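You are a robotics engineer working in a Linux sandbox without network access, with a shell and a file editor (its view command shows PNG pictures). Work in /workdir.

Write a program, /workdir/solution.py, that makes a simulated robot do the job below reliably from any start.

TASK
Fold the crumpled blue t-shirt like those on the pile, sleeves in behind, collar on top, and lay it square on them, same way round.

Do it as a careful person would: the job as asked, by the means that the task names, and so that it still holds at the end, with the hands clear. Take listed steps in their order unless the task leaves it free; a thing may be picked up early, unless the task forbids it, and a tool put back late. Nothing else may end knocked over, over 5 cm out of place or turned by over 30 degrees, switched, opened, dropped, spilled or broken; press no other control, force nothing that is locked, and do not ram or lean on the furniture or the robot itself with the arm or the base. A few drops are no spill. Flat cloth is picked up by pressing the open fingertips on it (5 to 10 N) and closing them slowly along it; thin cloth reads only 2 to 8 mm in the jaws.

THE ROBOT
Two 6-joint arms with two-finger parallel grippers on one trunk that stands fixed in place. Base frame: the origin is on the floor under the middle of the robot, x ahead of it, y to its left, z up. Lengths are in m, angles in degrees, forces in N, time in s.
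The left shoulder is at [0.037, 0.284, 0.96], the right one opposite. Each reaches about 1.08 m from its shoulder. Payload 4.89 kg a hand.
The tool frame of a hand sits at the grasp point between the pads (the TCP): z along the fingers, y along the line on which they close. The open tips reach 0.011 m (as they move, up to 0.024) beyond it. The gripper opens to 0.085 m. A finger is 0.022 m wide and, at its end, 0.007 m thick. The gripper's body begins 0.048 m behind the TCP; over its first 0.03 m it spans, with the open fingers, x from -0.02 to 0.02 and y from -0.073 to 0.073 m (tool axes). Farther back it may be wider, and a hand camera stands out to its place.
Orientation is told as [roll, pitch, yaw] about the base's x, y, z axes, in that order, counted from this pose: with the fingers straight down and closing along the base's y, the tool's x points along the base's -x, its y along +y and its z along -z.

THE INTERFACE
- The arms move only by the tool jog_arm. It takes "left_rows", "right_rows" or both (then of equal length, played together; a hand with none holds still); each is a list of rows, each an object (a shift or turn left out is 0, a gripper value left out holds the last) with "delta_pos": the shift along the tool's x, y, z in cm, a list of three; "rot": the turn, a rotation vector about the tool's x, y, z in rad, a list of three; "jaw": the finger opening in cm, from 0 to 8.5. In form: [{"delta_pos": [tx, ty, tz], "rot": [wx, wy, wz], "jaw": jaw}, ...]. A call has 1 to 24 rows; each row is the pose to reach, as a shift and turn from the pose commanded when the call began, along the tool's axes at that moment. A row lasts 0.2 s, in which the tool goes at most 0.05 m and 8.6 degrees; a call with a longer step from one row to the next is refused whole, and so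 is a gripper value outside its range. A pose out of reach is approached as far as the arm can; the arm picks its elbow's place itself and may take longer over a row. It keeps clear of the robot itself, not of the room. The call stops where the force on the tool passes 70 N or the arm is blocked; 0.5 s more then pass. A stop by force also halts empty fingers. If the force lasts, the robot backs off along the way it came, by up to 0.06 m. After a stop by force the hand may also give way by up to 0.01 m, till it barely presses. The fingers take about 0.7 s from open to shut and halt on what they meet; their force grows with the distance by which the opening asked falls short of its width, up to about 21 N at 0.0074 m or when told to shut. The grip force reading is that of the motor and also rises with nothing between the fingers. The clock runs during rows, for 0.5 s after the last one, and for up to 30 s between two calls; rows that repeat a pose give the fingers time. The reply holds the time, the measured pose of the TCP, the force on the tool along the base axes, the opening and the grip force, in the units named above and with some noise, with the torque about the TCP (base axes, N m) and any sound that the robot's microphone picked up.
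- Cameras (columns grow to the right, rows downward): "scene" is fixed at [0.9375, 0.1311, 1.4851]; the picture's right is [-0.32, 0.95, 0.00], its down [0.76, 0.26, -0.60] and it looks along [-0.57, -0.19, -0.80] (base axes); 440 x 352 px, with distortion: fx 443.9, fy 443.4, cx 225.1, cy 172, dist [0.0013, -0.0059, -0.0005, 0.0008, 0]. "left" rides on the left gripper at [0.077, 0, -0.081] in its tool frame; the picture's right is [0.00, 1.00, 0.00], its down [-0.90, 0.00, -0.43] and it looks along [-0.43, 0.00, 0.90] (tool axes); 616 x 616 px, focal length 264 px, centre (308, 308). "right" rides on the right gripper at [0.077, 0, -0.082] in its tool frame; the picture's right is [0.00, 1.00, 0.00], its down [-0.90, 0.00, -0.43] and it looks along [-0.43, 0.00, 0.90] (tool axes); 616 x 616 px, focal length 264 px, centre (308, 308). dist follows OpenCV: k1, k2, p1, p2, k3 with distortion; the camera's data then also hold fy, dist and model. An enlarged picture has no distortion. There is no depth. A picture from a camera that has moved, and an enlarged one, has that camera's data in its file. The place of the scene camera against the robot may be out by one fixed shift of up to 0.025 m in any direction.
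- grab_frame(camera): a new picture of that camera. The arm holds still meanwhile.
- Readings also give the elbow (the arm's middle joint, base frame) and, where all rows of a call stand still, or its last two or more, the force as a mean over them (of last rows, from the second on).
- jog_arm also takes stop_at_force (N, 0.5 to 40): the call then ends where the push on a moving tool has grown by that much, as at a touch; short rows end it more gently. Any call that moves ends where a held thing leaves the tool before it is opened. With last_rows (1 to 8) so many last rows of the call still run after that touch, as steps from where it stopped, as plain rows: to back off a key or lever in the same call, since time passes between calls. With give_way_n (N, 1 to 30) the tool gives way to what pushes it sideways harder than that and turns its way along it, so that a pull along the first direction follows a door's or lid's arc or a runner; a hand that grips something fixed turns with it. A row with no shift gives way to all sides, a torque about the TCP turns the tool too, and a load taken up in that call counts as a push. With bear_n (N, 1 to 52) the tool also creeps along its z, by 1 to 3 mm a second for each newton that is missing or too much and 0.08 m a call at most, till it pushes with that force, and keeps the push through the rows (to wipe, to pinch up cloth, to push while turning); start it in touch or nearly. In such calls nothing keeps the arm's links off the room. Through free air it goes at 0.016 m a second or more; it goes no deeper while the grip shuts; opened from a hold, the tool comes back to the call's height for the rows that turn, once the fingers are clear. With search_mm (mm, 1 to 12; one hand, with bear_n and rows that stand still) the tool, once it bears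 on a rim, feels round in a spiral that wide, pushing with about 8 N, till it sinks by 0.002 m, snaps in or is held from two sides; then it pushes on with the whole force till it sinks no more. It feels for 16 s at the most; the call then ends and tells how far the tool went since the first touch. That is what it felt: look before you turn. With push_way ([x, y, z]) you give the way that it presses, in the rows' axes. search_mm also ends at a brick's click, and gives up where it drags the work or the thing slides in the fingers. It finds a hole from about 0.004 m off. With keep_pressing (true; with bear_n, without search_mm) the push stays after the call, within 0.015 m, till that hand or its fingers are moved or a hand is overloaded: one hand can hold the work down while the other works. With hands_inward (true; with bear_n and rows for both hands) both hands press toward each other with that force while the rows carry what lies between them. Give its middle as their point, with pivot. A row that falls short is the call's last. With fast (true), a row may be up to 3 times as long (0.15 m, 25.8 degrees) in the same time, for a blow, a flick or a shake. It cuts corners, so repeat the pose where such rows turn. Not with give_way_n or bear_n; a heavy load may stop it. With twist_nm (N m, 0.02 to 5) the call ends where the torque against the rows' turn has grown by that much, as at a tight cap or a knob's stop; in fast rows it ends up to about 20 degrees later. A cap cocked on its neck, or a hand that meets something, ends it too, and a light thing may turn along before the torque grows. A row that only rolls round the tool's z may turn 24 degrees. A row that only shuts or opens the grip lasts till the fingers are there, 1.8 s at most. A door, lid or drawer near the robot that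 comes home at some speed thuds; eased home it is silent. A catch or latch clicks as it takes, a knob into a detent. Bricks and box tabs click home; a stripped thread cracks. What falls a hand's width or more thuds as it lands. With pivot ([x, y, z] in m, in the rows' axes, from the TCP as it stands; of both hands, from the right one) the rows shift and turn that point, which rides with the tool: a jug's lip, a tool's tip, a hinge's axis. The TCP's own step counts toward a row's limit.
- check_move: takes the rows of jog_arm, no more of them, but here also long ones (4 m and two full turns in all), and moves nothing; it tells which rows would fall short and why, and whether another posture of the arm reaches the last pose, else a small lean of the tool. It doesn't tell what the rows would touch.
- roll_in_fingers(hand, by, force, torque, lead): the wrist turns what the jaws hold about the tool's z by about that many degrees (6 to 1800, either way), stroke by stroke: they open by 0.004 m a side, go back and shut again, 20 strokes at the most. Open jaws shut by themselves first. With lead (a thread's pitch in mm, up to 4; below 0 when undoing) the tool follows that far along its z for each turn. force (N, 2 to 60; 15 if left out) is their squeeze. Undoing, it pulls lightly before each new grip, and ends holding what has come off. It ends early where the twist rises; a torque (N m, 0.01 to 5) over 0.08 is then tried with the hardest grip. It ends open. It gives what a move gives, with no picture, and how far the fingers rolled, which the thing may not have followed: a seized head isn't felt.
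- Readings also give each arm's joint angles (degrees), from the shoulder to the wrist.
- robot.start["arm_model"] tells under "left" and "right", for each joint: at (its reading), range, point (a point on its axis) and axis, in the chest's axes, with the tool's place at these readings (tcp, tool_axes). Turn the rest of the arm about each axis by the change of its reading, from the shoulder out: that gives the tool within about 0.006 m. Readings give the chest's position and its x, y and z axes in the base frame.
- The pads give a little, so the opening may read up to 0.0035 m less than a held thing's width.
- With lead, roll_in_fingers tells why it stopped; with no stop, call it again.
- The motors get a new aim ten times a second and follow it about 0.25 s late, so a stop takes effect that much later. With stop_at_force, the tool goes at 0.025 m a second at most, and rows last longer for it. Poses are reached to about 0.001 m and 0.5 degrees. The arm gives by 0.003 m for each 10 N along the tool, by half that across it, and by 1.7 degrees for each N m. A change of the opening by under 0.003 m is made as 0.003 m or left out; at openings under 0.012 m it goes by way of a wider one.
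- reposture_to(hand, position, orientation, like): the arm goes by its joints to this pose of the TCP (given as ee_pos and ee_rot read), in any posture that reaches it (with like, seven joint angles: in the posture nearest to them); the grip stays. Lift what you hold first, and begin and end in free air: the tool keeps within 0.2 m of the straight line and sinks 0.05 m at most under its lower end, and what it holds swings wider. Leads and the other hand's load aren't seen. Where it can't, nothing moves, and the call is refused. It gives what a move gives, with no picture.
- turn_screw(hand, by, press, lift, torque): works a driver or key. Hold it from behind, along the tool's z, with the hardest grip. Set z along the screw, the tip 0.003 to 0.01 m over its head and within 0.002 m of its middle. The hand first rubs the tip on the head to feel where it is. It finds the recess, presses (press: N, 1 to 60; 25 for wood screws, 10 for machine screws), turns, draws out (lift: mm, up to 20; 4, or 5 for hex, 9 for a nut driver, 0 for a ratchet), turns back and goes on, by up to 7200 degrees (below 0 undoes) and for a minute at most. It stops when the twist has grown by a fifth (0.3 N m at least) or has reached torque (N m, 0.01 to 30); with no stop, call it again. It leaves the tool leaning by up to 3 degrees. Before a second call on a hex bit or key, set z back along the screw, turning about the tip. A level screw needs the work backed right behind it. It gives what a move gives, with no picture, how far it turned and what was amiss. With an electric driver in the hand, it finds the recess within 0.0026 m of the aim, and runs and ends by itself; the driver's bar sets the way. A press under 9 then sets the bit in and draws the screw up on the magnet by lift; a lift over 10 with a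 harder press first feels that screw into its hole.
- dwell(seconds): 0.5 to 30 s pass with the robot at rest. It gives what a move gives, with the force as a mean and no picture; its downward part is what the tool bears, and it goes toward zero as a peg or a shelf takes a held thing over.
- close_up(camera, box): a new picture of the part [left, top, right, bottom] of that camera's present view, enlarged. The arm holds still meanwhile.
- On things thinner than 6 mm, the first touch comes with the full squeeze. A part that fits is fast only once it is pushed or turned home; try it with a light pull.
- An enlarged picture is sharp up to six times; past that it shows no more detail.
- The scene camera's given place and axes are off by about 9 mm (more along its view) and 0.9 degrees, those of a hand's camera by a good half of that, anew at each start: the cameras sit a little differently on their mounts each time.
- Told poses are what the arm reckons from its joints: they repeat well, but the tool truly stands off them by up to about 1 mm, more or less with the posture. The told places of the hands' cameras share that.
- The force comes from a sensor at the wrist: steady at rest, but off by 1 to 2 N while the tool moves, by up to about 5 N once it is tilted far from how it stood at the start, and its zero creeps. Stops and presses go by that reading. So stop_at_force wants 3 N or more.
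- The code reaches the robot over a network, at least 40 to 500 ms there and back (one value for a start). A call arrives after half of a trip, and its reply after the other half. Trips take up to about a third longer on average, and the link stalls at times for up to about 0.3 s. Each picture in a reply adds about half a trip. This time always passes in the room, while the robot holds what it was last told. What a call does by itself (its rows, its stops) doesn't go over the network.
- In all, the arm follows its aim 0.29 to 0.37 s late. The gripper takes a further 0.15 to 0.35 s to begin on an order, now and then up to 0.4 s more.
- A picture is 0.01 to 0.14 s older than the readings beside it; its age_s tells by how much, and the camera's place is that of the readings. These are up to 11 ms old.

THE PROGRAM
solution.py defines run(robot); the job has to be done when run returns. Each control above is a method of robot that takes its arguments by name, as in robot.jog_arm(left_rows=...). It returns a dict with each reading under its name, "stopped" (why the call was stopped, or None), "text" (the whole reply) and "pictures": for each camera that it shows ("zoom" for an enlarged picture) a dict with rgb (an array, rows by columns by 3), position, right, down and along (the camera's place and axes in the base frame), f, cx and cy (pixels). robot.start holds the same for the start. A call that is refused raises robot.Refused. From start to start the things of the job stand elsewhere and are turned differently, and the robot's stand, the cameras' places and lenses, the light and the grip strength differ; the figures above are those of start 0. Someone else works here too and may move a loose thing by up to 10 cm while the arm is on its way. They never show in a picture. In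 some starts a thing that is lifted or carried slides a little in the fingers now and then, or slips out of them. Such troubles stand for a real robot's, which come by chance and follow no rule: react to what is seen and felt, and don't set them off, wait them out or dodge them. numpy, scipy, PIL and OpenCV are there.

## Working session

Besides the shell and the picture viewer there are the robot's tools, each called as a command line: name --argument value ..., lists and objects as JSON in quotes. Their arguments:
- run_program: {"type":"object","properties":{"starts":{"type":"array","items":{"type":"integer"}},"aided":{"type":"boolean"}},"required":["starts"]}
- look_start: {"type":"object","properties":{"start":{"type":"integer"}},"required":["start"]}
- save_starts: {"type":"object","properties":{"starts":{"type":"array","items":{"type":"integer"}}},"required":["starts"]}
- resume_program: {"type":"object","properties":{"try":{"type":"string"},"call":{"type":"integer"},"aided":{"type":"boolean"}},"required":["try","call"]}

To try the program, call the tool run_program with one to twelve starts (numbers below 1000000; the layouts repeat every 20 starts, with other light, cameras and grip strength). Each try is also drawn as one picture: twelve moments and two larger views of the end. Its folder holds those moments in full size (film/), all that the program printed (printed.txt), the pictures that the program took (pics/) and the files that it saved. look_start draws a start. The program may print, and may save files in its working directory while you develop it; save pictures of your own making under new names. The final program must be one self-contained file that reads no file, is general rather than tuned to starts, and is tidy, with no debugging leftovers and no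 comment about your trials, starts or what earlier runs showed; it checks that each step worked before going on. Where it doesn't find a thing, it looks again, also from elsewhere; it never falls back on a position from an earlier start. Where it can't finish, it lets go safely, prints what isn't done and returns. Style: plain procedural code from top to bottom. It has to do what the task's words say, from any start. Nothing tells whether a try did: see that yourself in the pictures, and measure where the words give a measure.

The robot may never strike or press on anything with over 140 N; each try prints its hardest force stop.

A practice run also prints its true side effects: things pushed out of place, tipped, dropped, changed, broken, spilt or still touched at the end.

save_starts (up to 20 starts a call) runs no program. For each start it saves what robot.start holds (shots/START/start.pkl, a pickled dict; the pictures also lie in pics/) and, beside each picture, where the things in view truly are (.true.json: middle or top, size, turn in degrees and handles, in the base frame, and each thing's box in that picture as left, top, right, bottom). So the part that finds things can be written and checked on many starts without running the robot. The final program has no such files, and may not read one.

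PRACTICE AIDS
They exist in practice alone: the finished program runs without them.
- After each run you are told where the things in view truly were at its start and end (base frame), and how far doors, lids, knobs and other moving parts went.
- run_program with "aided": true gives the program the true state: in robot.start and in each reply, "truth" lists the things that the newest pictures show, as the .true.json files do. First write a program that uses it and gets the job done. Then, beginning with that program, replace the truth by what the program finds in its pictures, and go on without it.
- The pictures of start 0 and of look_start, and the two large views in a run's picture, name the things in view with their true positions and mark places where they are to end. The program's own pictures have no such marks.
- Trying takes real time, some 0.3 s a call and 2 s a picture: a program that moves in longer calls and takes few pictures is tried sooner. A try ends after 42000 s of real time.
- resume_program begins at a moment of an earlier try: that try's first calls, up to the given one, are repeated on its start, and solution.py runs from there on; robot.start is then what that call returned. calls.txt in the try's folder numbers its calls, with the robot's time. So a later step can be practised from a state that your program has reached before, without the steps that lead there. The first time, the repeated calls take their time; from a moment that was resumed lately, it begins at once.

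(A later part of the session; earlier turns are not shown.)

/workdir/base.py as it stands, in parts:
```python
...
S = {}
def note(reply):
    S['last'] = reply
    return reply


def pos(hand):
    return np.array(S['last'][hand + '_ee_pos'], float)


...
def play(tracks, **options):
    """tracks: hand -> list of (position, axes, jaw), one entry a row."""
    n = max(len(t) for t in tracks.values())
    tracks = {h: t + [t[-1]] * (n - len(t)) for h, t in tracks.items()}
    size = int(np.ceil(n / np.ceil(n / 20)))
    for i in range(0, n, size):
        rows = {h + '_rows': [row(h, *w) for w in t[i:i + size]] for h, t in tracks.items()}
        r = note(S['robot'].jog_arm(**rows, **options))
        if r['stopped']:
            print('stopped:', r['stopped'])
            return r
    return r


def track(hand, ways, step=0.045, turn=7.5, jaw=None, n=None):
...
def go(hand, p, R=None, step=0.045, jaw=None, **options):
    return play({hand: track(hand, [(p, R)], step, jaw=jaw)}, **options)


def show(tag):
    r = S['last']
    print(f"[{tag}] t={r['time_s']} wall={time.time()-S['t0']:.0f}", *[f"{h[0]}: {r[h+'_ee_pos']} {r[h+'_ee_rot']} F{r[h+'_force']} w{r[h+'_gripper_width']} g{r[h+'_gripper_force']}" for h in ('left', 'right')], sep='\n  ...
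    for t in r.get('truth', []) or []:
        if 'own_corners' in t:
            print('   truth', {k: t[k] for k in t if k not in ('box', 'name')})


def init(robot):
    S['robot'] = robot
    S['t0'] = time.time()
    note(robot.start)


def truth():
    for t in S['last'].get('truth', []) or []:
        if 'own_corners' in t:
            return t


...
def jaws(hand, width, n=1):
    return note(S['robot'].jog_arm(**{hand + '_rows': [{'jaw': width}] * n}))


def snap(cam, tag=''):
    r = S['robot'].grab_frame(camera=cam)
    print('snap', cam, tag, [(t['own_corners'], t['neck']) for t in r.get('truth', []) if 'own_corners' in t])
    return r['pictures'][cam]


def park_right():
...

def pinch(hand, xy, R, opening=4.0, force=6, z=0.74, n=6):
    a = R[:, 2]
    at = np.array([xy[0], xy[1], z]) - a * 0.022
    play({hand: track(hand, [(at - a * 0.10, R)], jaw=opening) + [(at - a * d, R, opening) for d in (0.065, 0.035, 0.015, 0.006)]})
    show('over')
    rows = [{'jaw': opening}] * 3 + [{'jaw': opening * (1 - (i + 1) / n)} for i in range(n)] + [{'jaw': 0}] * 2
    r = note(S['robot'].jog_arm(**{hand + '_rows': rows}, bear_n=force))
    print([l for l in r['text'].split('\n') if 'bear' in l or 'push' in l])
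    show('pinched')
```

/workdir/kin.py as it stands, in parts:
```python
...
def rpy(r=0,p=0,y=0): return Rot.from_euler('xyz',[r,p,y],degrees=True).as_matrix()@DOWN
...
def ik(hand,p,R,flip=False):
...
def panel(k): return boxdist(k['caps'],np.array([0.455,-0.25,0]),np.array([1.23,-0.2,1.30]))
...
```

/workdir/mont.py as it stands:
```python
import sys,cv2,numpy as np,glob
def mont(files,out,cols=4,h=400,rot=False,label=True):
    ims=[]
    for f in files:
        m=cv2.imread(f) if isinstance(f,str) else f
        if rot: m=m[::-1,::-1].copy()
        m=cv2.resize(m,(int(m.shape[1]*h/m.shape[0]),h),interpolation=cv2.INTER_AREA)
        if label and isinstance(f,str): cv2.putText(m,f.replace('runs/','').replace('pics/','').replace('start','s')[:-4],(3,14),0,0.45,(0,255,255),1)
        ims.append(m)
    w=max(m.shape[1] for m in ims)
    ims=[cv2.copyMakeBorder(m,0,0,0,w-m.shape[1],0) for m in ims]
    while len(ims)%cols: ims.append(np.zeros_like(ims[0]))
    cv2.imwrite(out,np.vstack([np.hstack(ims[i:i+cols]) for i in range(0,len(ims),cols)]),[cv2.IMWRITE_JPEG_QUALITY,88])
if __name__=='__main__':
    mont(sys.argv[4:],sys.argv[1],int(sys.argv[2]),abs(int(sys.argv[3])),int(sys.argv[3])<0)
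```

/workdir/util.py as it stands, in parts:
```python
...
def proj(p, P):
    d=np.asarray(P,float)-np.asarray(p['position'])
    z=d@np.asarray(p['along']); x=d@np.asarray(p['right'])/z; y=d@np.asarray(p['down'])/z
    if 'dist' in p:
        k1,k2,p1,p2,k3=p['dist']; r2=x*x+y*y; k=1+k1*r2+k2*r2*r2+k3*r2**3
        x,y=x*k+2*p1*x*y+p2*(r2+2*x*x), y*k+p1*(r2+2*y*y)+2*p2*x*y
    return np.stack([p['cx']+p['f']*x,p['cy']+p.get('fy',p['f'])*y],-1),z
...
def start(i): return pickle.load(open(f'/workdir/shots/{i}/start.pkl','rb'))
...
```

View /workdir/v/a.jpg

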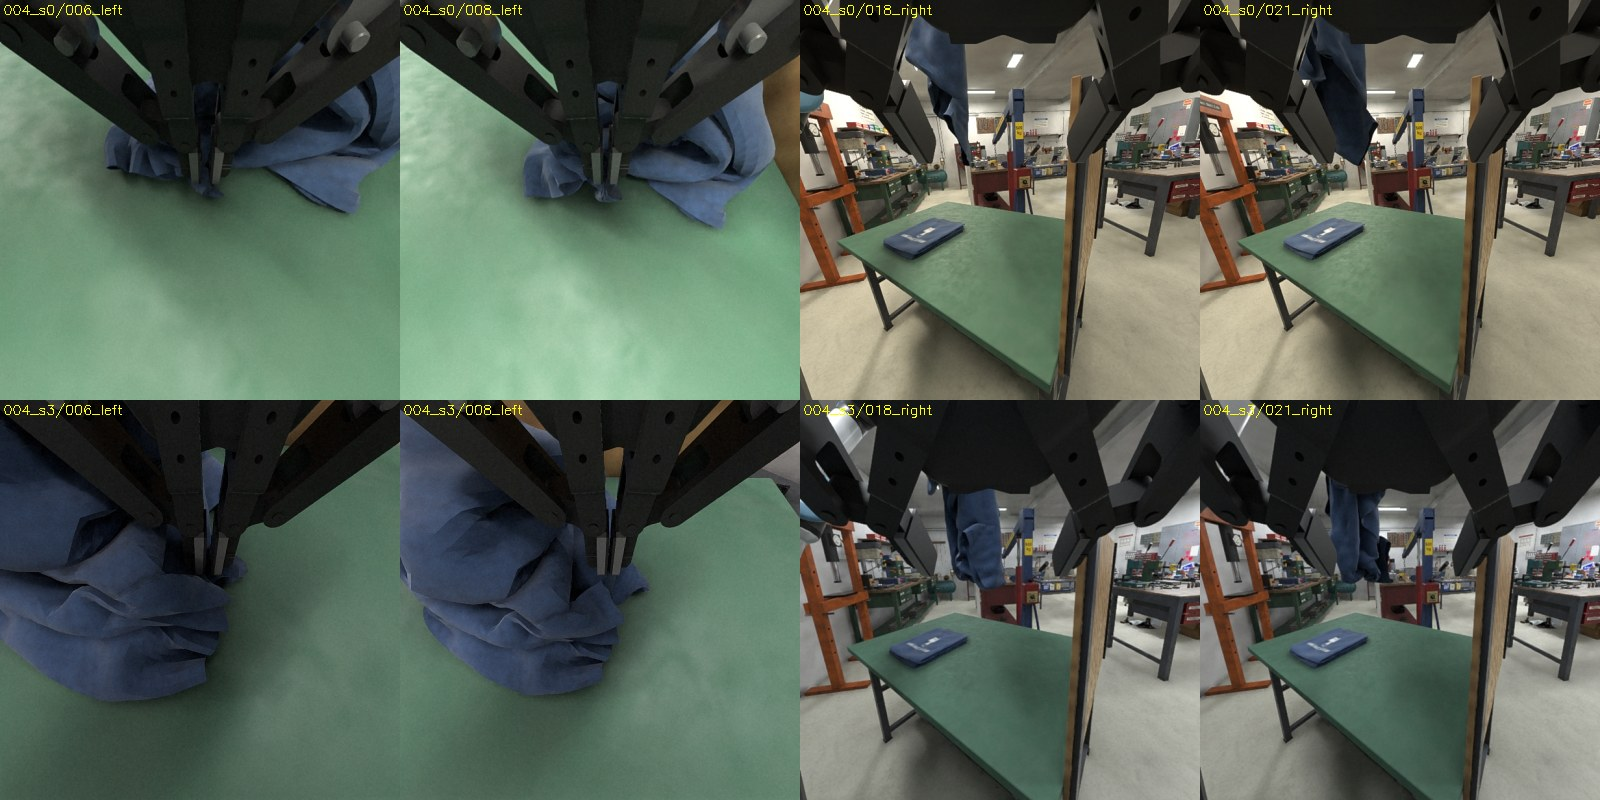

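```bash
cd /workdir; python3 - <<'E'
from kin import *
def aim(yaw,lift,roll=0): return rpy(0,-lift,yaw)@Rot.from_euler('z',roll,degrees=True).as_matrix()
for p in [(0.85,-0.05,1.33),(0.8,-0.03,1.3),(0.75,-0.03,1.2),(0.7,-0.03,1.1),(0.6,-0.03,0.95),(0.55,-0.03,0.85),(0.47,-0.03,0.77)]:
    print(p)
    for lift in (20,45,70,90):
        s=''
        for yaw in range(-60,61,15):
            k=ik('right',np.array(p),aim(yaw,lift))
            s+=' %5.2f%s'%(panel(k),'s' if k['sing']<0.35 else ' ') if k and k['ok'] else '   --  '
        print('   lift',lift,s)
E
```

```text
(0.85, -0.05, 1.33)
   lift 20    --     --     --     --     --     --     --     --     --  
   lift 45    --     --     --   -0.04   0.00   0.03   0.05   0.06   0.04 
   lift 70    --     --   -0.04  -0.04  -0.03  -0.03  -0.03  -0.02  -0.02 
   lift 90    --     --   -0.03  -0.04  -0.04  -0.04  -0.04  -0.04  -0.04 
(0.8, -0.03, 1.3)
   lift 20    --     --     --     --     --     --     --     --     --  
   lift 45    --     --   -0.02   0.01   0.02   0.03   0.05   0.06   0.05 
   lift 70    --   -0.00  -0.01  -0.03  -0.04  -0.04  -0.04  -0.04  -0.04 
   lift 90    --     --   -0.00  -0.03  -0.04  -0.04  -0.04  -0.04  -0.04 
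(0.75, -0.03, 1.2)
   lift 20    --   -0.03  -0.01   0.01   0.01   0.02   0.02   0.03   0.03 
   lift 45  -0.01  -0.01  -0.01  -0.02  -0.04  -0.04  -0.04  -0.04  -0.03 
   lift 70   0.02   0.02   0.01  -0.02  -0.04  -0.04  -0.04  -0.04  -0.04 
   lift 90    --    0.03s  0.01  -0.01  -0.04  -0.04  -0.04  -0.04  -0.04 
(0.7, -0.03, 1.1)
   lift 20  -0.03  -0.03  -0.03  -0.04  -0.04  -0.04  -0.04  -0.04  -0.04 
   lift 45   0.00   0.00  -0.01  -0.03  -0.04  -0.04  -0.04  -0.04  -0.04 
   lift 70   0.03   0.04   0.03   0.00  -0.03  -0.04  -0.04  -0.04  -0.04 
   lift 90    --    0.04s  0.03   0.01  -0.03  -0.04  -0.04  -0.04  -0.04 
(0.6, -0.03, 0.95)
   lift 20  -0.02  -0.02  -0.03  -0.04  -0.04  -0.04  -0.04  -0.04  -0.04 
   lift 45   0.04   0.04   0.03  -0.01  -0.04  -0.03  -0.02  -0.02  -0.04 
   lift 70   0.07   0.08s  0.07   0.03  -0.01  -0.02  -0.00  -0.03  -0.04 
   lift 90   0.07s  0.09s  0.06s  0.06  -0.00  -0.03  -0.02  -0.03  -0.04 
(0.55, -0.03, 0.85)
   lift 20  -0.00  -0.00  -0.02  -0.04  -0.04  -0.04  -0.04  -0.04  -0.04 
   lift 45   0.06   0.06   0.03   0.01   0.00   0.01   0.02   0.01  -0.04 
   lift 70   0.10   0.10s  0.08   0.05   0.02   0.03   0.04   0.01  -0.04 
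   lift 90   0.07s  0.09s  0.07s  0.05   0.02   0.00  -0.01    --   -0.04 
(0.47, -0.03, 0.77)
   lift 20   0.01   0.00   0.00   0.01   0.01   0.02   0.02   0.01   0.01 
   lift 45   0.10   0.08   0.07   0.07   0.07   0.07   0.07   0.06   0.02 
   lift 70   0.11   0.12   0.11   0.09   0.07   0.03  -0.01  -0.02  -0.02 
   lift 90   0.10   0.12s  0.11s  0.10   0.07    --     --     --     --  
```

```bash
cd /workdir; python3 - <<'E'
from util import *
for i in range(20):
    p=start(i)['pictures']['left']; im=cv2.GaussianBlur(p['rgb'].astype('f4'),(0,0),1.0)
    out=[]
    for P in [(0.55,0.15,0.74),(1.05,0.2,0.74),(0.55,0.48,0.78),(0.7,-0.06,0.81),(0.5,-0.15,0.74)]:
        uv,_=proj(p,P); u,v=np.clip(uv.astype(int),2,613); c=im[v-2:v+3,u-2:u+3].mean((0,1)); l=np.log(c+4)
        out.append('%3d %3d %3d bg%5.2f gr%5.2f'%(*c,l[2]-l[1],l[1]-l[0]))
    print(i,' | '.join(out[:4]))
E
```

```text
0  95 125 100 bg-0.22 gr 0.27 |  98 131 104 bg-0.22 gr 0.28 |  84 106 135 bg 0.24 gr 0.22 |  43  56  71 bg 0.23 gr 0.23
1  60  77  60 bg-0.24 gr 0.24 |  70  89  70 bg-0.23 gr 0.23 |  49  62  81 bg 0.26 gr 0.21 |  31  39  51 bg 0.24 gr 0.21
2  94 117  93 bg-0.22 gr 0.22 | 105 129 103 bg-0.21 gr 0.20 |  74  91 119 bg 0.26 gr 0.19 |  50  60  78 bg 0.25 gr 0.17
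3  79 103  87 bg-0.16 gr 0.25 |  78 100  84 bg-0.16 gr 0.23 |  54  68  95 bg 0.31 gr 0.23 |  44  56  79 bg 0.33 gr 0.21
4  79 105  84 bg-0.21 gr 0.27 |  81 107  86 bg-0.21 gr 0.27 |  59  76  99 bg 0.25 gr 0.24 |  47  59  77 bg 0.25 gr 0.21
5  79 103  85 bg-0.18 gr 0.25 |  89 115  95 bg-0.19 gr 0.25 |  64  83 114 bg 0.31 gr 0.25 |  61  76 101 bg 0.28 gr 0.20
6 102 136 119 bg-0.13 gr 0.28 |  89 120 103 bg-0.15 gr 0.29 |  70  91 126 bg 0.31 gr 0.24 |  49  64  91 bg 0.33 gr 0.25
7  62  80  61 bg-0.26 gr 0.24 |  14  13  10 bg-0.20 gr-0.03 |  64  76  93 bg 0.19 gr 0.16 |  26  33  43 bg 0.22 gr 0.23
8  61  88  77 bg-0.12 gr 0.35 |  79 110  97 bg-0.12 gr 0.31 |  55  76 111 bg 0.36 gr 0.30 |  37  52  76 bg 0.35 gr 0.31
9  71  99  82 bg-0.18 gr 0.32 |  74 104  86 bg-0.19 gr 0.32 |  57  77 103 bg 0.29 gr 0.28 |  42  59  79 bg 0.28 gr 0.31
10  78  99  77 bg-0.24 gr 0.23 |  89 111  87 bg-0.23 gr 0.21 |  69  83 105 bg 0.23 gr 0.17 |  39  48  61 bg 0.23 gr 0.18
11  89 118 103 bg-0.14 gr 0.28 |  89 122 104 bg-0.15 gr 0.30 |  72  95 131 bg 0.31 gr 0.25 |  59  76 106 bg 0.32 gr 0.25
12  89 115  95 bg-0.19 gr 0.25 |  91 115  96 bg-0.18 gr 0.23 |  59  76 105 bg 0.30 gr 0.24 |  46  56  75 bg 0.27 gr 0.19
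13  57  79  64 bg-0.20 gr 0.30 |  76 102  84 bg-0.19 gr 0.28 |  55  72  95 bg 0.26 gr 0.25 |  30  41  55 bg 0.28 gr 0.26
14  93 125 112 bg-0.11 gr 0.29 |  83 110  98 bg-0.12 gr 0.27 |  59  78 113 bg 0.35 gr 0.26 |  31  42  60 bg 0.33 gr 0.27
15  80 108  87 bg-0.21 gr 0.29 |  84 112  91 bg-0.20 gr 0.28 |  63  83 112 bg 0.29 gr 0.26 |  44  56  75 bg 0.27 gr 0.24
16  65  90  74 bg-0.18 gr 0.31 |  77 102  85 bg-0.17 gr 0.27 |  56  74 100 bg 0.29 gr 0.26 |  46  61  83 bg 0.29 gr 0.25
17 115 154 128 bg-0.18 gr 0.28 | 115 152 125 bg-0.19 gr 0.27 |  78 104 140 bg 0.28 gr 0.27 |  62  81 106 bg 0.25 gr 0.25
18  74 101  82 bg-0.20 gr 0.30 |  83 114  92 bg-0.20 gr 0.30 |  71  91 118 bg 0.25 gr 0.23 |  36  49  66 bg 0.27 gr 0.27
19 105 132 111 bg-0.16 gr 0.22 |  97 118 100 bg-0.16 gr 0.19 |  59  74 103 bg 0.31 gr 0.22 |  63  77 102 bg 0.28 gr 0.18
```

```bash
cd /workdir; python3 - <<'E'
s=open('base.py').read()
a=s.index('def show(tag)'); b=s.index('def init(robot)')
s=s[:a]+'''def log(*a):
    with open('log.txt', 'a') as f:
        print(*a, file=f)


def show(tag):
    r = S['last']
    t = truth()
    log(f"[{tag}] t={r['time_s']} wall={time.time()-S['t0']:.0f}", *[f"{h[0]}:{r[h+'_ee_pos']} Fz{r[h+'_force'][2]} w{r[h+'_gripper_width']} g{r[h+'_gripper_force']}" for h in ('left', 'right')],
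        '\\n     T %s n%s open %s' % (t['own_corners'], t['neck'], t['lies_open']) if t else '')


'''+s[b:]
s=s.replace("""        if r['stopped']:
            print('stopped:', r['stopped'])""","""        for k in r:
            if 'reach' in k:
                log('  !!', k, r[k])
        if r['stopped']:
            log('  !! stopped:', r['stopped'])""")
s=s.replace("    print('snap', cam","    log('snap', cam")
a=s.index('def pinch(')
s=s[:a]+'''
def pinch(hand, xy, R, opening=4.0, z=0.74, depth=0.0235):
    a = R[:, 2]
    at = np.array([xy[0], xy[1], z + depth * -a[2] + 0.011 * np.sqrt(1 - a[2] ** 2)]) - [a[0] * 0.02, a[1] * 0.02, 0]
    up = np.array([0, 0, 1.0])
    play({hand: track(hand, [(at + up * 0.10, R)], jaw=opening) + [(at + up * d, R, opening) for d in (0.06, 0.03, 0.015, 0.008)]})
    r = play({hand: [(at + up * d, R, opening) for d in (0.004, 0, -0.004)]}, stop_at_force=5)
    show('touch')
    note(S['robot'].jog_arm(**{hand + '_rows': [{'jaw': 0}]}))
    show('pinched')


X0, Y0, PX = 0.30, -0.30, 0.002
NX, NY = 470, 520


def project(pic, P):
    d = np.asarray(P, float) - pic['position']
    z = d @ pic['along']
    return np.stack([pic['cx'] + pic['f'] * (d @ pic['right']) / z, pic['cy'] + pic['f'] * (d @ pic['down']) / z], -1)


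def plan_view(pic, z=0.745):
    X, Y = np.meshgrid(X0 + PX * np.arange(NX), Y0 + PX * np.arange(NY), indexing='ij')
    uv = project(pic, np.stack([X, Y, np.full_like(X, z)], -1)).astype('f4')
    return cv2.remap(np.ascontiguousarray(pic['rgb']), uv[..., 0], uv[..., 1], cv2.INTER_LINEAR)


def blue_of(rgb):
    l = np.log(cv2.GaussianBlur(rgb.astype('f4'), (0, 0), 1.0) + 4)
    return (l[..., 2] - l[..., 1] > 0.08) & (l[..., 2] - l[..., 0] > 0.22)


def shirt_points(pic):
    m = blue_of(plan_view(pic)).astype('u1')
    m = cv2.morphologyEx(m, cv2.MORPH_OPEN, np.ones((3, 3), 'u1'))
    m[:, int((0.365 - Y0) / PX):] = 0
    n, lab, st, cen = cv2.connectedComponentsWithStats(m)
    k = 1 + np.argmax(st[1:, 4])
    return np.argwhere(lab == k) * PX + [X0, Y0]

'''
open('base.py','w').write(s)
E
cat > exp.py <<'E'
def both(l, r, **kw):
    n = max(len(track('left', l)), len(track('right', r))) // len(l) + 1
    return play({'left': track('left', l, n=n), 'right': track('right', r, n=n)}, **kw)


def look():
    play({'left': track('left', [(pos('left') + [0, 0, 0.06], None), ((0.6, 0.1, 1.28), aim(0, 14))], jaw=8.5)})
    show('look')
    return snap('left')


def expA(robot):
    c = np.array(truth()['own_corners'][1])
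    R = aim(35, 90)
    a = R[:, 2]
    g = c + [0, 0, 0.012] + a * 0.008
    play({'right': track('right', [((0.33, -0.1, 1.3), aim(35, 70)), (g - a * 0.08, R)], jaw=5)})
    snap('right')
    play({'right': track('right', [(g, R)], step=0.025)})
    jaws('right', 0)
    show('grabbed')
    snap('right')
    both([((0.58, 0.27, 1.48), aim(-20, 75))], [((0.56, -0.03, 1.45), aim(-10, 75))])
    show('spread')
    snap('scene')
    for i in range(6):
        go('left', pos('left') + [0, 0.02, 0], stop_at_force=3)
        show('wider')
        log(S['last']['left_force'], S['last']['right_force'])
        if S['last']['stopped']:
            break
    w = pos('left')[1] - pos('right')[1] - 0.01
    y = -0.04
    both([((0.74, y + w, 1.42), aim(-10, 65))], [((0.74, y, 1.42), aim(-20, 65))])
    snap('scene')
    path = [(0.75, 1.3), (0.73, 1.2), (0.68, 1.1), (0.58, 0.93), (0.5, 0.82), (0.44, 0.775)]
    both([((x, y + w, z), aim(-10, 60)) for x, z in path], [((x, y, z), aim(-35, 60)) for x, z in path])
    show('laid')
    note(robot.jog_arm(left_rows=[{'jaw': 5}], right_rows=[{'jaw': 5}]))
    both([(pos('left') + [-0.05, 0, 0.1], None)], [(pos('right') + [-0.06, 0, 0.1], None)])
    go('right', (0.3, -0.15, 1.05), aim(0, 0))
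    look()
    robot.close_up(camera='left', box=[158, 40, 458, 340])


def expB(robot):
    v = {0.5693: 0, 0.5316: 1, 0.6429: 2, 0.533: 3, 0.5365: 4, 0.5884: 5}[pos('left')[0]]
    play({'right': track('right', park_right() + [((0.3, -0.25, 1.1), aim(0, 0))]), 'left': track('left', [((0.6, 0.1, 1.28), aim(0, 14))])})
    xy = [(0.645, -0.115), (0.875, -0.08), (0.695, 0.045), (0.645, -0.11), (0.77, -0.06), (0.655, -0.013)][v]
    yaw = [0, 0, 0, -90, 0, -90][v]
    for cycle in range(3):
        if v == 4 and cycle == 0:
            play({'left': track('left', [((*xy, 0.95), aim(0, 0)), ((*xy, 0.825), None)], jaw=3)})
            jaws('left', 0)
        else:
            pinch('left', xy, aim(yaw, 0), opening=3.0)
        p = pos('left')
        play({'left': track('left', [(p + [0, 0, 0.04], None)], step=0.02)[:2] + track('left', [(p + [0, 0, 0.04], None), ((0.58, 0.05, 1.1), aim(-20, 15)), ((0.52, 0.04, 1.58), aim(-30, 60))])[1:]})
        show('high')
        snap('scene')
        play({'left': track('left', [((0.52, 0.04, 1.42), aim(-30, 55)), ((0.62, 0.08, 1.2), aim(-20, 45)), ((0.88, 0.18, 0.9), aim(-15, 40)), ((1.03, 0.23, 0.78), aim(-10, 40))])})
        show('laid')
        end = pos('left')[:2]
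        jaws('left', 5)
        pts = shirt_points(look())
        robot.close_up(camera='left', box=[158, 40, 458, 340])
        d = np.linalg.norm(pts - end, axis=1)
        tip = pts[d.argmax()]
        xy = pts[np.linalg.norm(pts - tip, axis=1) < 0.035].mean(0)
        u = xy - tip
        yaw = float(np.clip(np.degrees(np.arctan2(u[1], u[0])), -60, 60))
        log('tip', tip, xy, yaw, d.max())


def run(robot):
    init(robot)
    (expA if robot.start['time_s'] > 1 else expB)(robot)
E
cat base.py exp.py > solution.py; python3 -c "import solution"
```

```text
(no output)
```

resume_program --try "004_start3" --call 15 --aided true

```text
start 3: the program ran to its end; ended at 70 s after 23 calls; force stops 0; side effects: none; picture: runs/005_start3/film.png
truly, at the start (base frame, m): blue work t-shirt middle [0.759, -0.07, 0.779], its own corners (two of the hem, then the upper outer ends) [[0.64, -0.013, 0.742], [0.715, -0.046, 0.742], [0.74, -0.136, 0.741], [0.692, 0.059, 0.741]], the middle of its top edge [0.879, -0.091, 0.742], 14% lying open
truly, at the end (base frame, m): blue work t-shirt middle [0.681, 0.166, 0.756], its own corners (two of the hem, then the upper outer ends) [[0.476, 0.28, 0.755], [0.47, -0.052, 0.767], [0.812, -0.026, 0.741], [0.719, 0.348, 0.741]], the middle of its top edge [0.746, 0.165, 0.745], 49% lying open; folded work t-shirt middle [0.694, 0.571, 0.769], turned -88.0 degrees; folded work t-shirt middle [0.686, 0.57, 0.749], turned -90.0 degrees
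```

run_program --starts '[4,5,6,7,8,9]' --aided true

```text
start 4: the program crashed; ended at 13 s after 5 calls; force stops 0; side effects: work tee is still touched; picture: runs/006_start4/film.png
truly, at the start (base frame, m): blue work t-shirt middle [0.759, -0.069, 0.779], its own corners (two of the hem, then the upper outer ends) [[0.64, -0.013, 0.742], [0.715, -0.046, 0.742], [0.74, -0.135, 0.741], [0.692, 0.059, 0.741]], the middle of its top edge [0.879, -0.091, 0.742], 14% lying open; folded work t-shirt middle [0.697, 0.54, 0.769], turned -93.0 degrees; folded work t-shirt middle [0.689, 0.538, 0.749], turned -95.0 degrees
truly, at the end (base frame, m): blue work t-shirt middle [0.759, -0.07, 0.778], its own corners (two of the hem, then the upper outer ends) [[0.64, -0.013, 0.742], [0.715, -0.046, 0.742], [0.74, -0.135, 0.741], [0.692, 0.059, 0.741]], the middle of its top edge [0.879, -0.091, 0.742], 14% lying open
Traceback (most recent call last):
  File "solution.py", line 237, in run
    (expA if robot.start['time_s'] > 1 else expB)(robot)
    ~~~~~~~~~~~~~~~~~~~~~~~~~~~~~~~~~~~~~~~~~~~~~^^^^^^^
  File "solution.py", line 218, in expB
    play({'left': track('left', [(p + [0, 0, 0.04], None)], step=0.02)[:2] + track('left', [(p + [0, 0, 0.04], None), ((0.58, 0.05, 1.1), aim(-20, 15)), ((0.52, 0.04, 1.58), aim(-30, 60))])[1:]})
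    ~~~~^^^^^^^^^^^^^^^^^^^^^^^^^^^^^^^^^^^^^^^^^^^^^^^^^^^^^^^^^^^^^^^^^^^^^^^^^^^^^^^^^^^^^^^^^^^^^^^^^^^^^^^^^^^^^^^^^^^^^^^^^^^^^^^^^^^^^^^^^^^^^^^^^^^^^^^^^^^^^^^^^^^^^^^^^^^^^^^^^^^^^^^^^^^
  File "solution.py", line 43, in play
    r = note(S['robot'].jog_arm(**rows, **options))
             ~~~~~~~~~~~~~~~~~~^^^^^^^^^^^^^^^^^^^
Refused: row 3 steps farther than a row can; nothing moved

start 5: the program crashed; ended at 7 s after 3 calls; force stops 0; side effects: none; picture: runs/006_start5/film.png
truly, at the start (base frame, m): blue work t-shirt middle [0.759, -0.07, 0.779], its own corners (two of the hem, then the upper outer ends) [[0.64, -0.013, 0.742], [0.715, -0.046, 0.742], [0.74, -0.136, 0.741], [0.692, 0.059, 0.741]], the middle of its top edge [0.879, -0.091, 0.742], 14% lying open
truly, at the end (base frame, m): blue work t-shirt middle [0.759, -0.07, 0.779], its own corners (two of the hem, then the upper outer ends) [[0.64, -0.013, 0.742], [0.715, -0.046, 0.742], [0.74, -0.136, 0.741], [0.692, 0.059, 0.741]], the middle of its top edge [0.879, -0.091, 0.742], 14% lying open
Traceback (most recent call last):
  File "solution.py", line 237, in run
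    (expA if robot.start['time_s'] > 1 else expB)(robot)
    ~~~~~~~~~~~~~~~~~~~~~~~~~~~~~~~~~~~~~~~~~~~~~^^^^^^^
  File "solution.py", line 216, in expB
    pinch('left', xy, aim(yaw, 0), opening=3.0)
    ~~~~~^^^^^^^^^^^^^^^^^^^^^^^^^^^^^^^^^^^^^^
  File "solution.py", line 126, in pinch
    r = play({hand: [(at + up * d, R, opening) for d in (0.004, 0, -0.004)]}, stop_at_force=5)
  File "solution.py", line 43, in play
    r = note(S['robot'].jog_arm(**rows, **options))
             ~~~~~~~~~~~~~~~~~~^^^^^^^^^^^^^^^^^^^
Refused: row 1 steps farther than a row can; nothing moved

start 6: the program crashed; ended at 10 s after 5 calls; force stops 0; side effects: work tee is still touched; picture: runs/006_start6/film.png
truly, at the start (base frame, m): blue work t-shirt middle [0.759, -0.069, 0.779], its own corners (two of the hem, then the upper outer ends) [[0.64, -0.013, 0.742], [0.715, -0.046, 0.742], [0.74, -0.135, 0.741], [0.692, 0.059, 0.741]], the middle of its top edge [0.879, -0.091, 0.742], 14% lying open
truly, at the end (base frame, m): blue work t-shirt middle [0.759, -0.065, 0.777], its own corners (two of the hem, then the upper outer ends) [[0.64, -0.013, 0.742], [0.715, -0.045, 0.742], [0.74, -0.135, 0.741], [0.69, 0.065, 0.747]], the middle of its top edge [0.878, -0.09, 0.742], 14% lying open
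Traceback (most recent call last):
  File "solution.py", line 237, in run
    (expA if robot.start['time_s'] > 1 else expB)(robot)
    ~~~~~~~~~~~~~~~~~~~~~~~~~~~~~~~~~~~~~~~~~~~~~^^^^^^^
  File "solution.py", line 218, in expB
    play({'left': track('left', [(p + [0, 0, 0.04], None)], step=0.02)[:2] + track('left', [(p + [0, 0, 0.04], None), ((0.58, 0.05, 1.1), aim(-20, 15)), ((0.52, 0.04, 1.58), aim(-30, 60))])[1:]})
    ~~~~^^^^^^^^^^^^^^^^^^^^^^^^^^^^^^^^^^^^^^^^^^^^^^^^^^^^^^^^^^^^^^^^^^^^^^^^^^^^^^^^^^^^^^^^^^^^^^^^^^^^^^^^^^^^^^^^^^^^^^^^^^^^^^^^^^^^^^^^^^^^^^^^^^^^^^^^^^^^^^^^^^^^^^^^^^^^^^^^^^^^^^^^^^^
  File "solution.py", line 43, in play
    r = note(S['robot'].jog_arm(**rows, **options))
             ~~~~~~~~~~~~~~~~~~^^^^^^^^^^^^^^^^^^^
Refused: row 3 steps farther than a row can; nothing moved

start 7: the program crashed; ended at 41 s after 17 calls; force stops 0; side effects: work tee is still touched; picture: runs/006_start7/film.png
truly, at the start (base frame, m): blue work t-shirt middle [0.759, -0.069, 0.779], its own corners (two of the hem, then the upper outer ends) [[0.64, -0.013, 0.742], [0.715, -0.046, 0.742], [0.74, -0.135, 0.741], [0.692, 0.059, 0.741]], the middle of its top edge [0.879, -0.091, 0.742], 14% lying open
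truly, at the end (base frame, m): blue work t-shirt middle [0.745, 0.11, 0.761], its own corners (two of the hem, then the upper outer ends) [[0.83, 0.202, 0.742], [0.965, 0.157, 0.778], [0.572, -0.014, 0.768], [0.499, 0.083, 0.741]], the middle of its top edge [0.631, -0.017, 0.742], 31% lying open
Traceback (most recent call last):
  File "solution.py", line 237, in run
    (expA if robot.start['time_s'] > 1 else expB)(robot)
    ~~~~~~~~~~~~~~~~~~~~~~~~~~~~~~~~~~~~~~~~~~~~~^^^^^^^
  File "solution.py", line 218, in expB
    play({'left': track('left', [(p + [0, 0, 0.04], None)], step=0.02)[:2] + track('left', [(p + [0, 0, 0.04], None), ((0.58, 0.05, 1.1), aim(-20, 15)), ((0.52, 0.04, 1.58), aim(-30, 60))])[1:]})
    ~~~~^^^^^^^^^^^^^^^^^^^^^^^^^^^^^^^^^^^^^^^^^^^^^^^^^^^^^^^^^^^^^^^^^^^^^^^^^^^^^^^^^^^^^^^^^^^^^^^^^^^^^^^^^^^^^^^^^^^^^^^^^^^^^^^^^^^^^^^^^^^^^^^^^^^^^^^^^^^^^^^^^^^^^^^^^^^^^^^^^^^^^^^^^^^
  File "solution.py", line 43, in play
    r = note(S['robot'].jog_arm(**rows, **options))
             ~~~~~~~~~~~~~~~~~~^^^^^^^^^^^^^^^^^^^
Refused: row 3 steps farther than a row can; nothing moved

start 8: the program crashed; ended at 13 s after 4 calls; force stops 0; side effects: work tee is still touched; picture: runs/006_start8/film.png
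truly, at the start (base frame, m): blue work t-shirt middle [0.759, -0.07, 0.779], its own corners (two of the hem, then the upper outer ends) [[0.64, -0.013, 0.742], [0.715, -0.046, 0.742], [0.74, -0.136, 0.741], [0.692, 0.059, 0.741]], the middle of its top edge [0.879, -0.091, 0.742], 14% lying open
truly, at the end (base frame, m): blue work t-shirt middle [0.76, -0.069, 0.775], its own corners (two of the hem, then the upper outer ends) [[0.64, -0.013, 0.742], [0.715, -0.046, 0.742], [0.74, -0.136, 0.741], [0.692, 0.059, 0.741]], the middle of its top edge [0.879, -0.09, 0.742], 14% lying open
Traceback (most recent call last):
  File "solution.py", line 237, in run
    (expA if robot.start['time_s'] > 1 else expB)(robot)
    ~~~~~~~~~~~~~~~~~~~~~~~~~~~~~~~~~~~~~~~~~~~~~^^^^^^^
  File "solution.py", line 218, in expB
    play({'left': track('left', [(p + [0, 0, 0.04], None)], step=0.02)[:2] + track('left', [(p + [0, 0, 0.04], None), ((0.58, 0.05, 1.1), aim(-20, 15)), ((0.52, 0.04, 1.58), aim(-30, 60))])[1:]})
    ~~~~^^^^^^^^^^^^^^^^^^^^^^^^^^^^^^^^^^^^^^^^^^^^^^^^^^^^^^^^^^^^^^^^^^^^^^^^^^^^^^^^^^^^^^^^^^^^^^^^^^^^^^^^^^^^^^^^^^^^^^^^^^^^^^^^^^^^^^^^^^^^^^^^^^^^^^^^^^^^^^^^^^^^^^^^^^^^^^^^^^^^^^^^^^^
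  File "solution.py", line 43, in play
    r = note(S['robot'].jog_arm(**rows, **options))
             ~~~~~~~~~~~~~~~~~~^^^^^^^^^^^^^^^^^^^
Refused: row 3 steps farther than a row can; nothing moved

start 9: the program crashed; ended at 46 s after 17 calls; force stops 0; side effects: work tee is still touched; picture: runs/006_start9/film.png
truly, at the start (base frame, m): blue work t-shirt middle [0.759, -0.07, 0.779], its own corners (two of the hem, then the upper outer ends) [[0.64, -0.013, 0.742], [0.715, -0.046, 0.742], [0.74, -0.136, 0.741], [0.692, 0.059, 0.741]], the middle of its top edge [0.879, -0.091, 0.742], 14% lying open
truly, at the end (base frame, m): blue work t-shirt middle [0.701, 0.07, 0.759], its own corners (two of the hem, then the upper outer ends) [[1.041, 0.245, 0.773], [0.601, 0.148, 0.755], [0.581, 0.013, 0.741], [0.608, 0.157, 0.749]], the middle of its top edge [0.529, -0.036, 0.745], 28% lying open
Traceback (most recent call last):
  File "solution.py", line 237, in run
    (expA if robot.start['time_s'] > 1 else expB)(robot)
    ~~~~~~~~~~~~~~~~~~~~~~~~~~~~~~~~~~~~~~~~~~~~~^^^^^^^
  File "solution.py", line 218, in expB
    play({'left': track('left', [(p + [0, 0, 0.04], None)], step=0.02)[:2] + track('left', [(p + [0, 0, 0.04], None), ((0.58, 0.05, 1.1), aim(-20, 15)), ((0.52, 0.04, 1.58), aim(-30, 60))])[1:]})
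    ~~~~^^^^^^^^^^^^^^^^^^^^^^^^^^^^^^^^^^^^^^^^^^^^^^^^^^^^^^^^^^^^^^^^^^^^^^^^^^^^^^^^^^^^^^^^^^^^^^^^^^^^^^^^^^^^^^^^^^^^^^^^^^^^^^^^^^^^^^^^^^^^^^^^^^^^^^^^^^^^^^^^^^^^^^^^^^^^^^^^^^^^^^^^^^^
  File "solution.py", line 43, in play
    r = note(S['robot'].jog_arm(**rows, **options))
             ~~~~~~~~~~~~~~~~~~^^^^^^^^^^^^^^^^^^^
Refused: row 3 steps farther than a row can; nothing moved
```

```bash
cd /workdir; ls -la --time-style=full-iso runs
```

```text
total 60
drwxr-xr-x 15 agent agent 4096 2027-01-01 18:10:23.302137538 +0000 .
drwxr-xr-x  7 agent agent 4096 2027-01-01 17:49:48.126092393 +0000 ..
drwxr-xr-x  3 agent agent 4096 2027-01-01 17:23:24.598034516 +0000 002_start1
drwxr-xr-x  4 agent agent 4096 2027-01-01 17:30:57.122051056 +0000 003_start0
drwxr-xr-x  4 agent agent 4096 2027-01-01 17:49:27.434091637 +0000 004_start0
drwxr-xr-x  4 agent agent 4096 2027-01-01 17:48:54.586090436 +0000 004_start1
drwxr-xr-x  4 agent agent 4096 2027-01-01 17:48:04.062088590 +0000 004_start2
drwxr-xr-x  4 agent agent 4096 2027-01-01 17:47:33.450087471 +0000 004_start3
drwxr-xr-x  4 agent agent 4096 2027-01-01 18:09:32.862135694 +0000 005_start3
drwxr-xr-x  4 agent agent 4096 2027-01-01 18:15:08.522147962 +0000 006_start4
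drwxr-xr-x  4 agent agent 4096 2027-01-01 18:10:36.114138006 +0000 006_start5
drwxr-xr-x  4 agent agent 4096 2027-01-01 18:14:39.030146884 +0000 006_start6
drwxr-xr-x  4 agent agent 4096 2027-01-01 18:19:28.786157475 +0000 006_start7
drwxr-xr-x  4 agent agent 4096 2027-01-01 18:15:09.970148015 +0000 006_start8
drwxr-xr-x  4 agent agent 4096 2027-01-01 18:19:52.770158351 +0000 006_start9
```

```bash
cd /workdir; cat runs/005_start3/log.txt | cut -c1-260 | grep -v "^snap"; grep -E "^\[|!!|tip" runs/006_start[579]/log.txt | cut -c11-130; ls runs/005_start3/pics/*.png runs/006_start[79]/pics/*.png | tr '\n' ' '
python3 mont.py v/a.jpg 3 520 $(ls runs/005_start3/pics/*zoom.png runs/006_start[79]/pics/*zoom.png) $(ls runs/005_start3/pics/*scene.png | tail -2) $(ls runs/005_start3/pics/*right.png | tail -2 | head -1)
```

```text
[grabbed] t=41.4 wall=160 l:[0.5179, 0.1215, 1.7791] Fz-2.9 w0.002 g29.9 r:[0.4756, 0.1125, 1.4106] Fz-3.5 w0.0023 g29.6 
     T [[0.521, 0.089, 1.718], [0.473, 0.11, 1.397], [0.653, 0.105, 1.119], [0.529, 0.209, 1.317]] n[0.495, 0.162, 1.144] open 0.08
[spread] t=44.7 wall=250 l:[0.5806, 0.2705, 1.4802] Fz-2.8 w0.002 g30.1 r:[0.5607, -0.0299, 1.4498] Fz-4.3 w0.0023 g29.9 
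     T [[0.574, 0.209, 1.408], [0.553, -0.03, 1.437], [0.61, -0.071, 0.906], [0.548, 0.284, 1.004]] n[0.586, 0.166, 0.835] open 0.14
[wider] t=46.6 wall=307 l:[0.5803, 0.2904, 1.4796] Fz-2.6 w0.002 g29.7 r:[0.5602, -0.0299, 1.4499] Fz-3.7 w0.0023 g29.8 
     T [[0.568, 0.229, 1.409], [0.552, -0.03, 1.437], [0.566, -0.032, 0.905], [0.569, 0.294, 0.999]] n[0.599, 0.184, 0.835] open 0.12
[-2.3, -2.8, -2.6] [-3.2, 3.8, -3.7]
[wider] t=48.2 wall=349 l:[0.5811, 0.3102, 1.4806] Fz-2.8 w0.002 g29.8 r:[0.5603, -0.0299, 1.4498] Fz-3.9 w0.0023 g30.1 
     T [[0.568, 0.247, 1.411], [0.552, -0.03, 1.437], [0.583, -0.033, 0.906], [0.568, 0.311, 1.0]] n[0.591, 0.193, 0.837] open 0.13
[-2.3, -2.5, -2.8] [-3.0, 3.9, -3.9]
[wider] t=49.7 wall=395 l:[0.5803, 0.3301, 1.4802] Fz-2.6 w0.002 g30.0 r:[0.5602, -0.0299, 1.4499] Fz-3.7 w0.0023 g29.6 
     T [[0.572, 0.258, 1.416], [0.552, -0.03, 1.437], [0.594, -0.021, 0.907], [0.566, 0.326, 1.0]] n[0.594, 0.203, 0.838] open 0.13
[-2.2, -2.4, -2.6] [-2.7, 4.0, -3.7]
[wider] t=51.3 wall=435 l:[0.5802, 0.3504, 1.4802] Fz-3.1 w0.002 g30.3 r:[0.5602, -0.0299, 1.4498] Fz-3.9 w0.0023 g30.2 
     T [[0.579, 0.272, 1.42], [0.552, -0.03, 1.437], [0.608, -0.01, 0.91], [0.568, 0.342, 0.999]] n[0.595, 0.213, 0.84] open 0.13
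[-2.4, -2.5, -3.1] [-2.8, 3.9, -3.9]
[wider] t=52.9 wall=482 l:[0.5809, 0.3705, 1.4798] Fz-2.8 w0.002 g29.8 r:[0.5602, -0.0298, 1.4498] Fz-4.1 w0.0023 g30.3 
     T [[0.585, 0.285, 1.429], [0.552, -0.03, 1.437], [0.618, 0.004, 0.914], [0.566, 0.36, 0.999]] n[0.585, 0.217, 0.844] open 0.14
[-2.6, -2.5, -2.8] [-2.8, 4.5, -4.1]
[wider] t=54.5 wall=516 l:[0.5806, 0.3895, 1.4806] Fz-2.8 w0.002 g29.3 r:[0.5602, -0.0294, 1.4499] Fz-3.9 w0.0023 g29.6 
     T [[0.579, 0.298, 1.443], [0.552, -0.029, 1.437], [0.619, 0.025, 0.92], [0.567, 0.373, 1.0]] n[0.588, 0.225, 0.847] open 0.13
[-2.4, -3.9, -2.8] [-2.6, 5.2, -3.9]
  !! left hand out of reach, approached as far as the arm can row 8 (row 8: the arm would meet the robot's body; short by 0.031 m and 0.0 degrees)
[laid] t=62.2 wall=605 l:[0.5186, 0.37, 0.8445] Fz-1.3 w0.002 g30.1 r:[0.501, -0.0387, 0.8203] Fz-2.7 w0.0023 g30.1 
     T [[0.516, 0.279, 0.809], [0.492, -0.032, 0.811], [0.812, -0.026, 0.741], [0.719, 0.348, 0.741]] n[0.746, 0.165, 0.745] open 0.44
  !! left hand out of reach, approached as far as the arm can row 2 (row 2: the arm would meet the robot's body; short by 0.03 m and 0.0 degrees)
  !! left hand out of reach, approached as far as the arm can row 1 (row 1: the arm would meet the robot's body; short by 0.029 m and 0.0 degrees)
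[look] t=69.5 wall=658 l:[0.5076, 0.3701, 0.8686] Fz-1.4 w0.085 g0.0 r:[0.2997, -0.1489, 1.0498] Fz-0.8 w0.0499 g0.1 
     T [[0.476, 0.28, 0.755], [0.47, -0.052, 0.767], [0.812, -0.026, 0.741], [0.719, 0.348, 0.741]] n[0.746, 0.165, 0.745] open 0.49
tart5/log.txt:  !! left hand out of reach, approached as far as the arm can row 11 (row 11: joint 3 at its end (1 is at 
tart7/log.txt:  !! stopped: stopped in row 3 (left hand): the force on the tool changed by as much as was asked; the com
tart7/log.txt:[touch] t=8.3 wall=86 l:[0.6451, -0.1106, 0.7684] Fz2.6 w0.03 g0.1 r:[0.2997, -0.2501, 1.1001] Fz-0.3 w0.0
tart7/log.txt:[pinched] t=10.7 wall=172 l:[0.6456, -0.1095, 0.7693] Fz4.5 w0.0039 g29.5 r:[0.2997, -0.2502, 1.1001] Fz-0
tart7/log.txt:[high] t=16.9 wall=282 l:[0.5215, 0.0409, 1.5804] Fz-1.9 w0.0039 g30.3 r:[0.2999, -0.2501, 1.1001] Fz-0.2 
tart7/log.txt:[laid] t=23.7 wall=356 l:[1.0275, 0.2315, 0.7791] Fz0.2 w0.0039 g29.9 r:[0.2997, -0.2502, 1.1001] Fz0.1 w0
tart7/log.txt:[look] t=29.4 wall=387 l:[0.6015, 0.1001, 1.2816] Fz-0.4 w0.0851 g0.0 r:[0.2996, -0.2502, 1.1001] Fz0.0 w0
tart7/log.txt:tip [0.48 0.08] [0.49922078 0.08534199] 15.532097398771782 0.5680743789329
tart7/log.txt:  !! stopped: stopped in row 3 (left hand): the force on the tool changed by as much as was asked; the com
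tart7/log.txt:[touch] t=34.9 wall=411 l:[0.4994, 0.0847, 0.7676] Fz3.0 w0.03 g0.8 r:[0.2998, -0.2502, 1.1001] Fz-0.2 w0.
tart7/log.txt:[pinched] t=40.7 wall=495 l:[0.4994, 0.0853, 0.7683] Fz3.0 w0.0036 g6.3 r:[0.2997, -0.2501, 1.1001] Fz-0.2
tart9/log.txt:  !! stopped: stopped in row 3 (left hand): the force on the tool changed by as much as was asked; the com
tart9/log.txt:[touch] t=9.4 wall=87 l:[0.6544, -0.0133, 0.772] Fz4.4 w0.0304 g0.1 r:[0.2998, -0.2503, 1.1007] Fz0.0 w0.0
tart9/log.txt:[pinched] t=15.4 wall=254 l:[0.6549, -0.0126, 0.7716] Fz2.0 w0.0032 g7.5 r:[0.2998, -0.2503, 1.1007] Fz0.1
tart9/log.txt:[high] t=22.2 wall=323 l:[0.5208, 0.0394, 1.5806] Fz-2.2 w0.0032 g7.2 r:[0.2999, -0.2502, 1.1007] Fz0.3 w0
tart9/log.txt:[laid] t=29.9 wall=401 l:[1.029, 0.2321, 0.7806] Fz0.4 w0.0032 g6.6 r:[0.2998, -0.2504, 1.1007] Fz-0.4 w0.
tart9/log.txt:[look] t=36.0 wall=441 l:[0.5999, 0.0971, 1.2787] Fz-0.4 w0.0851 g0.1 r:[0.3, -0.2503, 1.1006] Fz-0.1 w0.0
tart9/log.txt:tip [ 0.478 -0.02 ] [ 0.49546996 -0.00995053] 29.909352028552487 0.6059335029522629
tart9/log.txt:  !! stopped: stopped in row 3 (left hand): the force on the tool changed by as much as was asked; the com
tart9/log.txt:[touch] t=42.8 wall=473 l:[0.496, -0.0102, 0.7664] Fz2.6 w0.0304 g0.9 r:[0.2999, -0.2503, 1.1007] Fz-0.2 w
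tart9/log.txt:[pinched] t=45.9 wall=514 l:[0.4966, -0.0101, 0.7673] Fz3.1 w0.0035 g29.0 r:[0.2998, -0.2503, 1.1007] Fz-0
runs/005_start3/pics/023_right.png runs/005_start3/pics/027_right.png runs/005_start3/pics/029_scene.png runs/005_start3/pics/039_scene.png runs/005_start3/pics/048_left.png runs/005_start3/pics/049_zoom.png runs/006_start7/pics/000_left.png runs/006_start7/pics/000_right.png runs/006_start7/pics/000_scene.png runs/006_start7/pics/009_scene.png runs/006_start7/pics/016_left.png runs/006_start7/pics/017_zoom.png runs/006_start9/pics/000_left.png runs/006_start9/pics/000_right.png runs/006_start9/pics/000_scene.png runs/006_start9/pics/010_scene.png runs/006_start9/pics/017_left.png runs/006_start9/pics/018_zoom.png 
```

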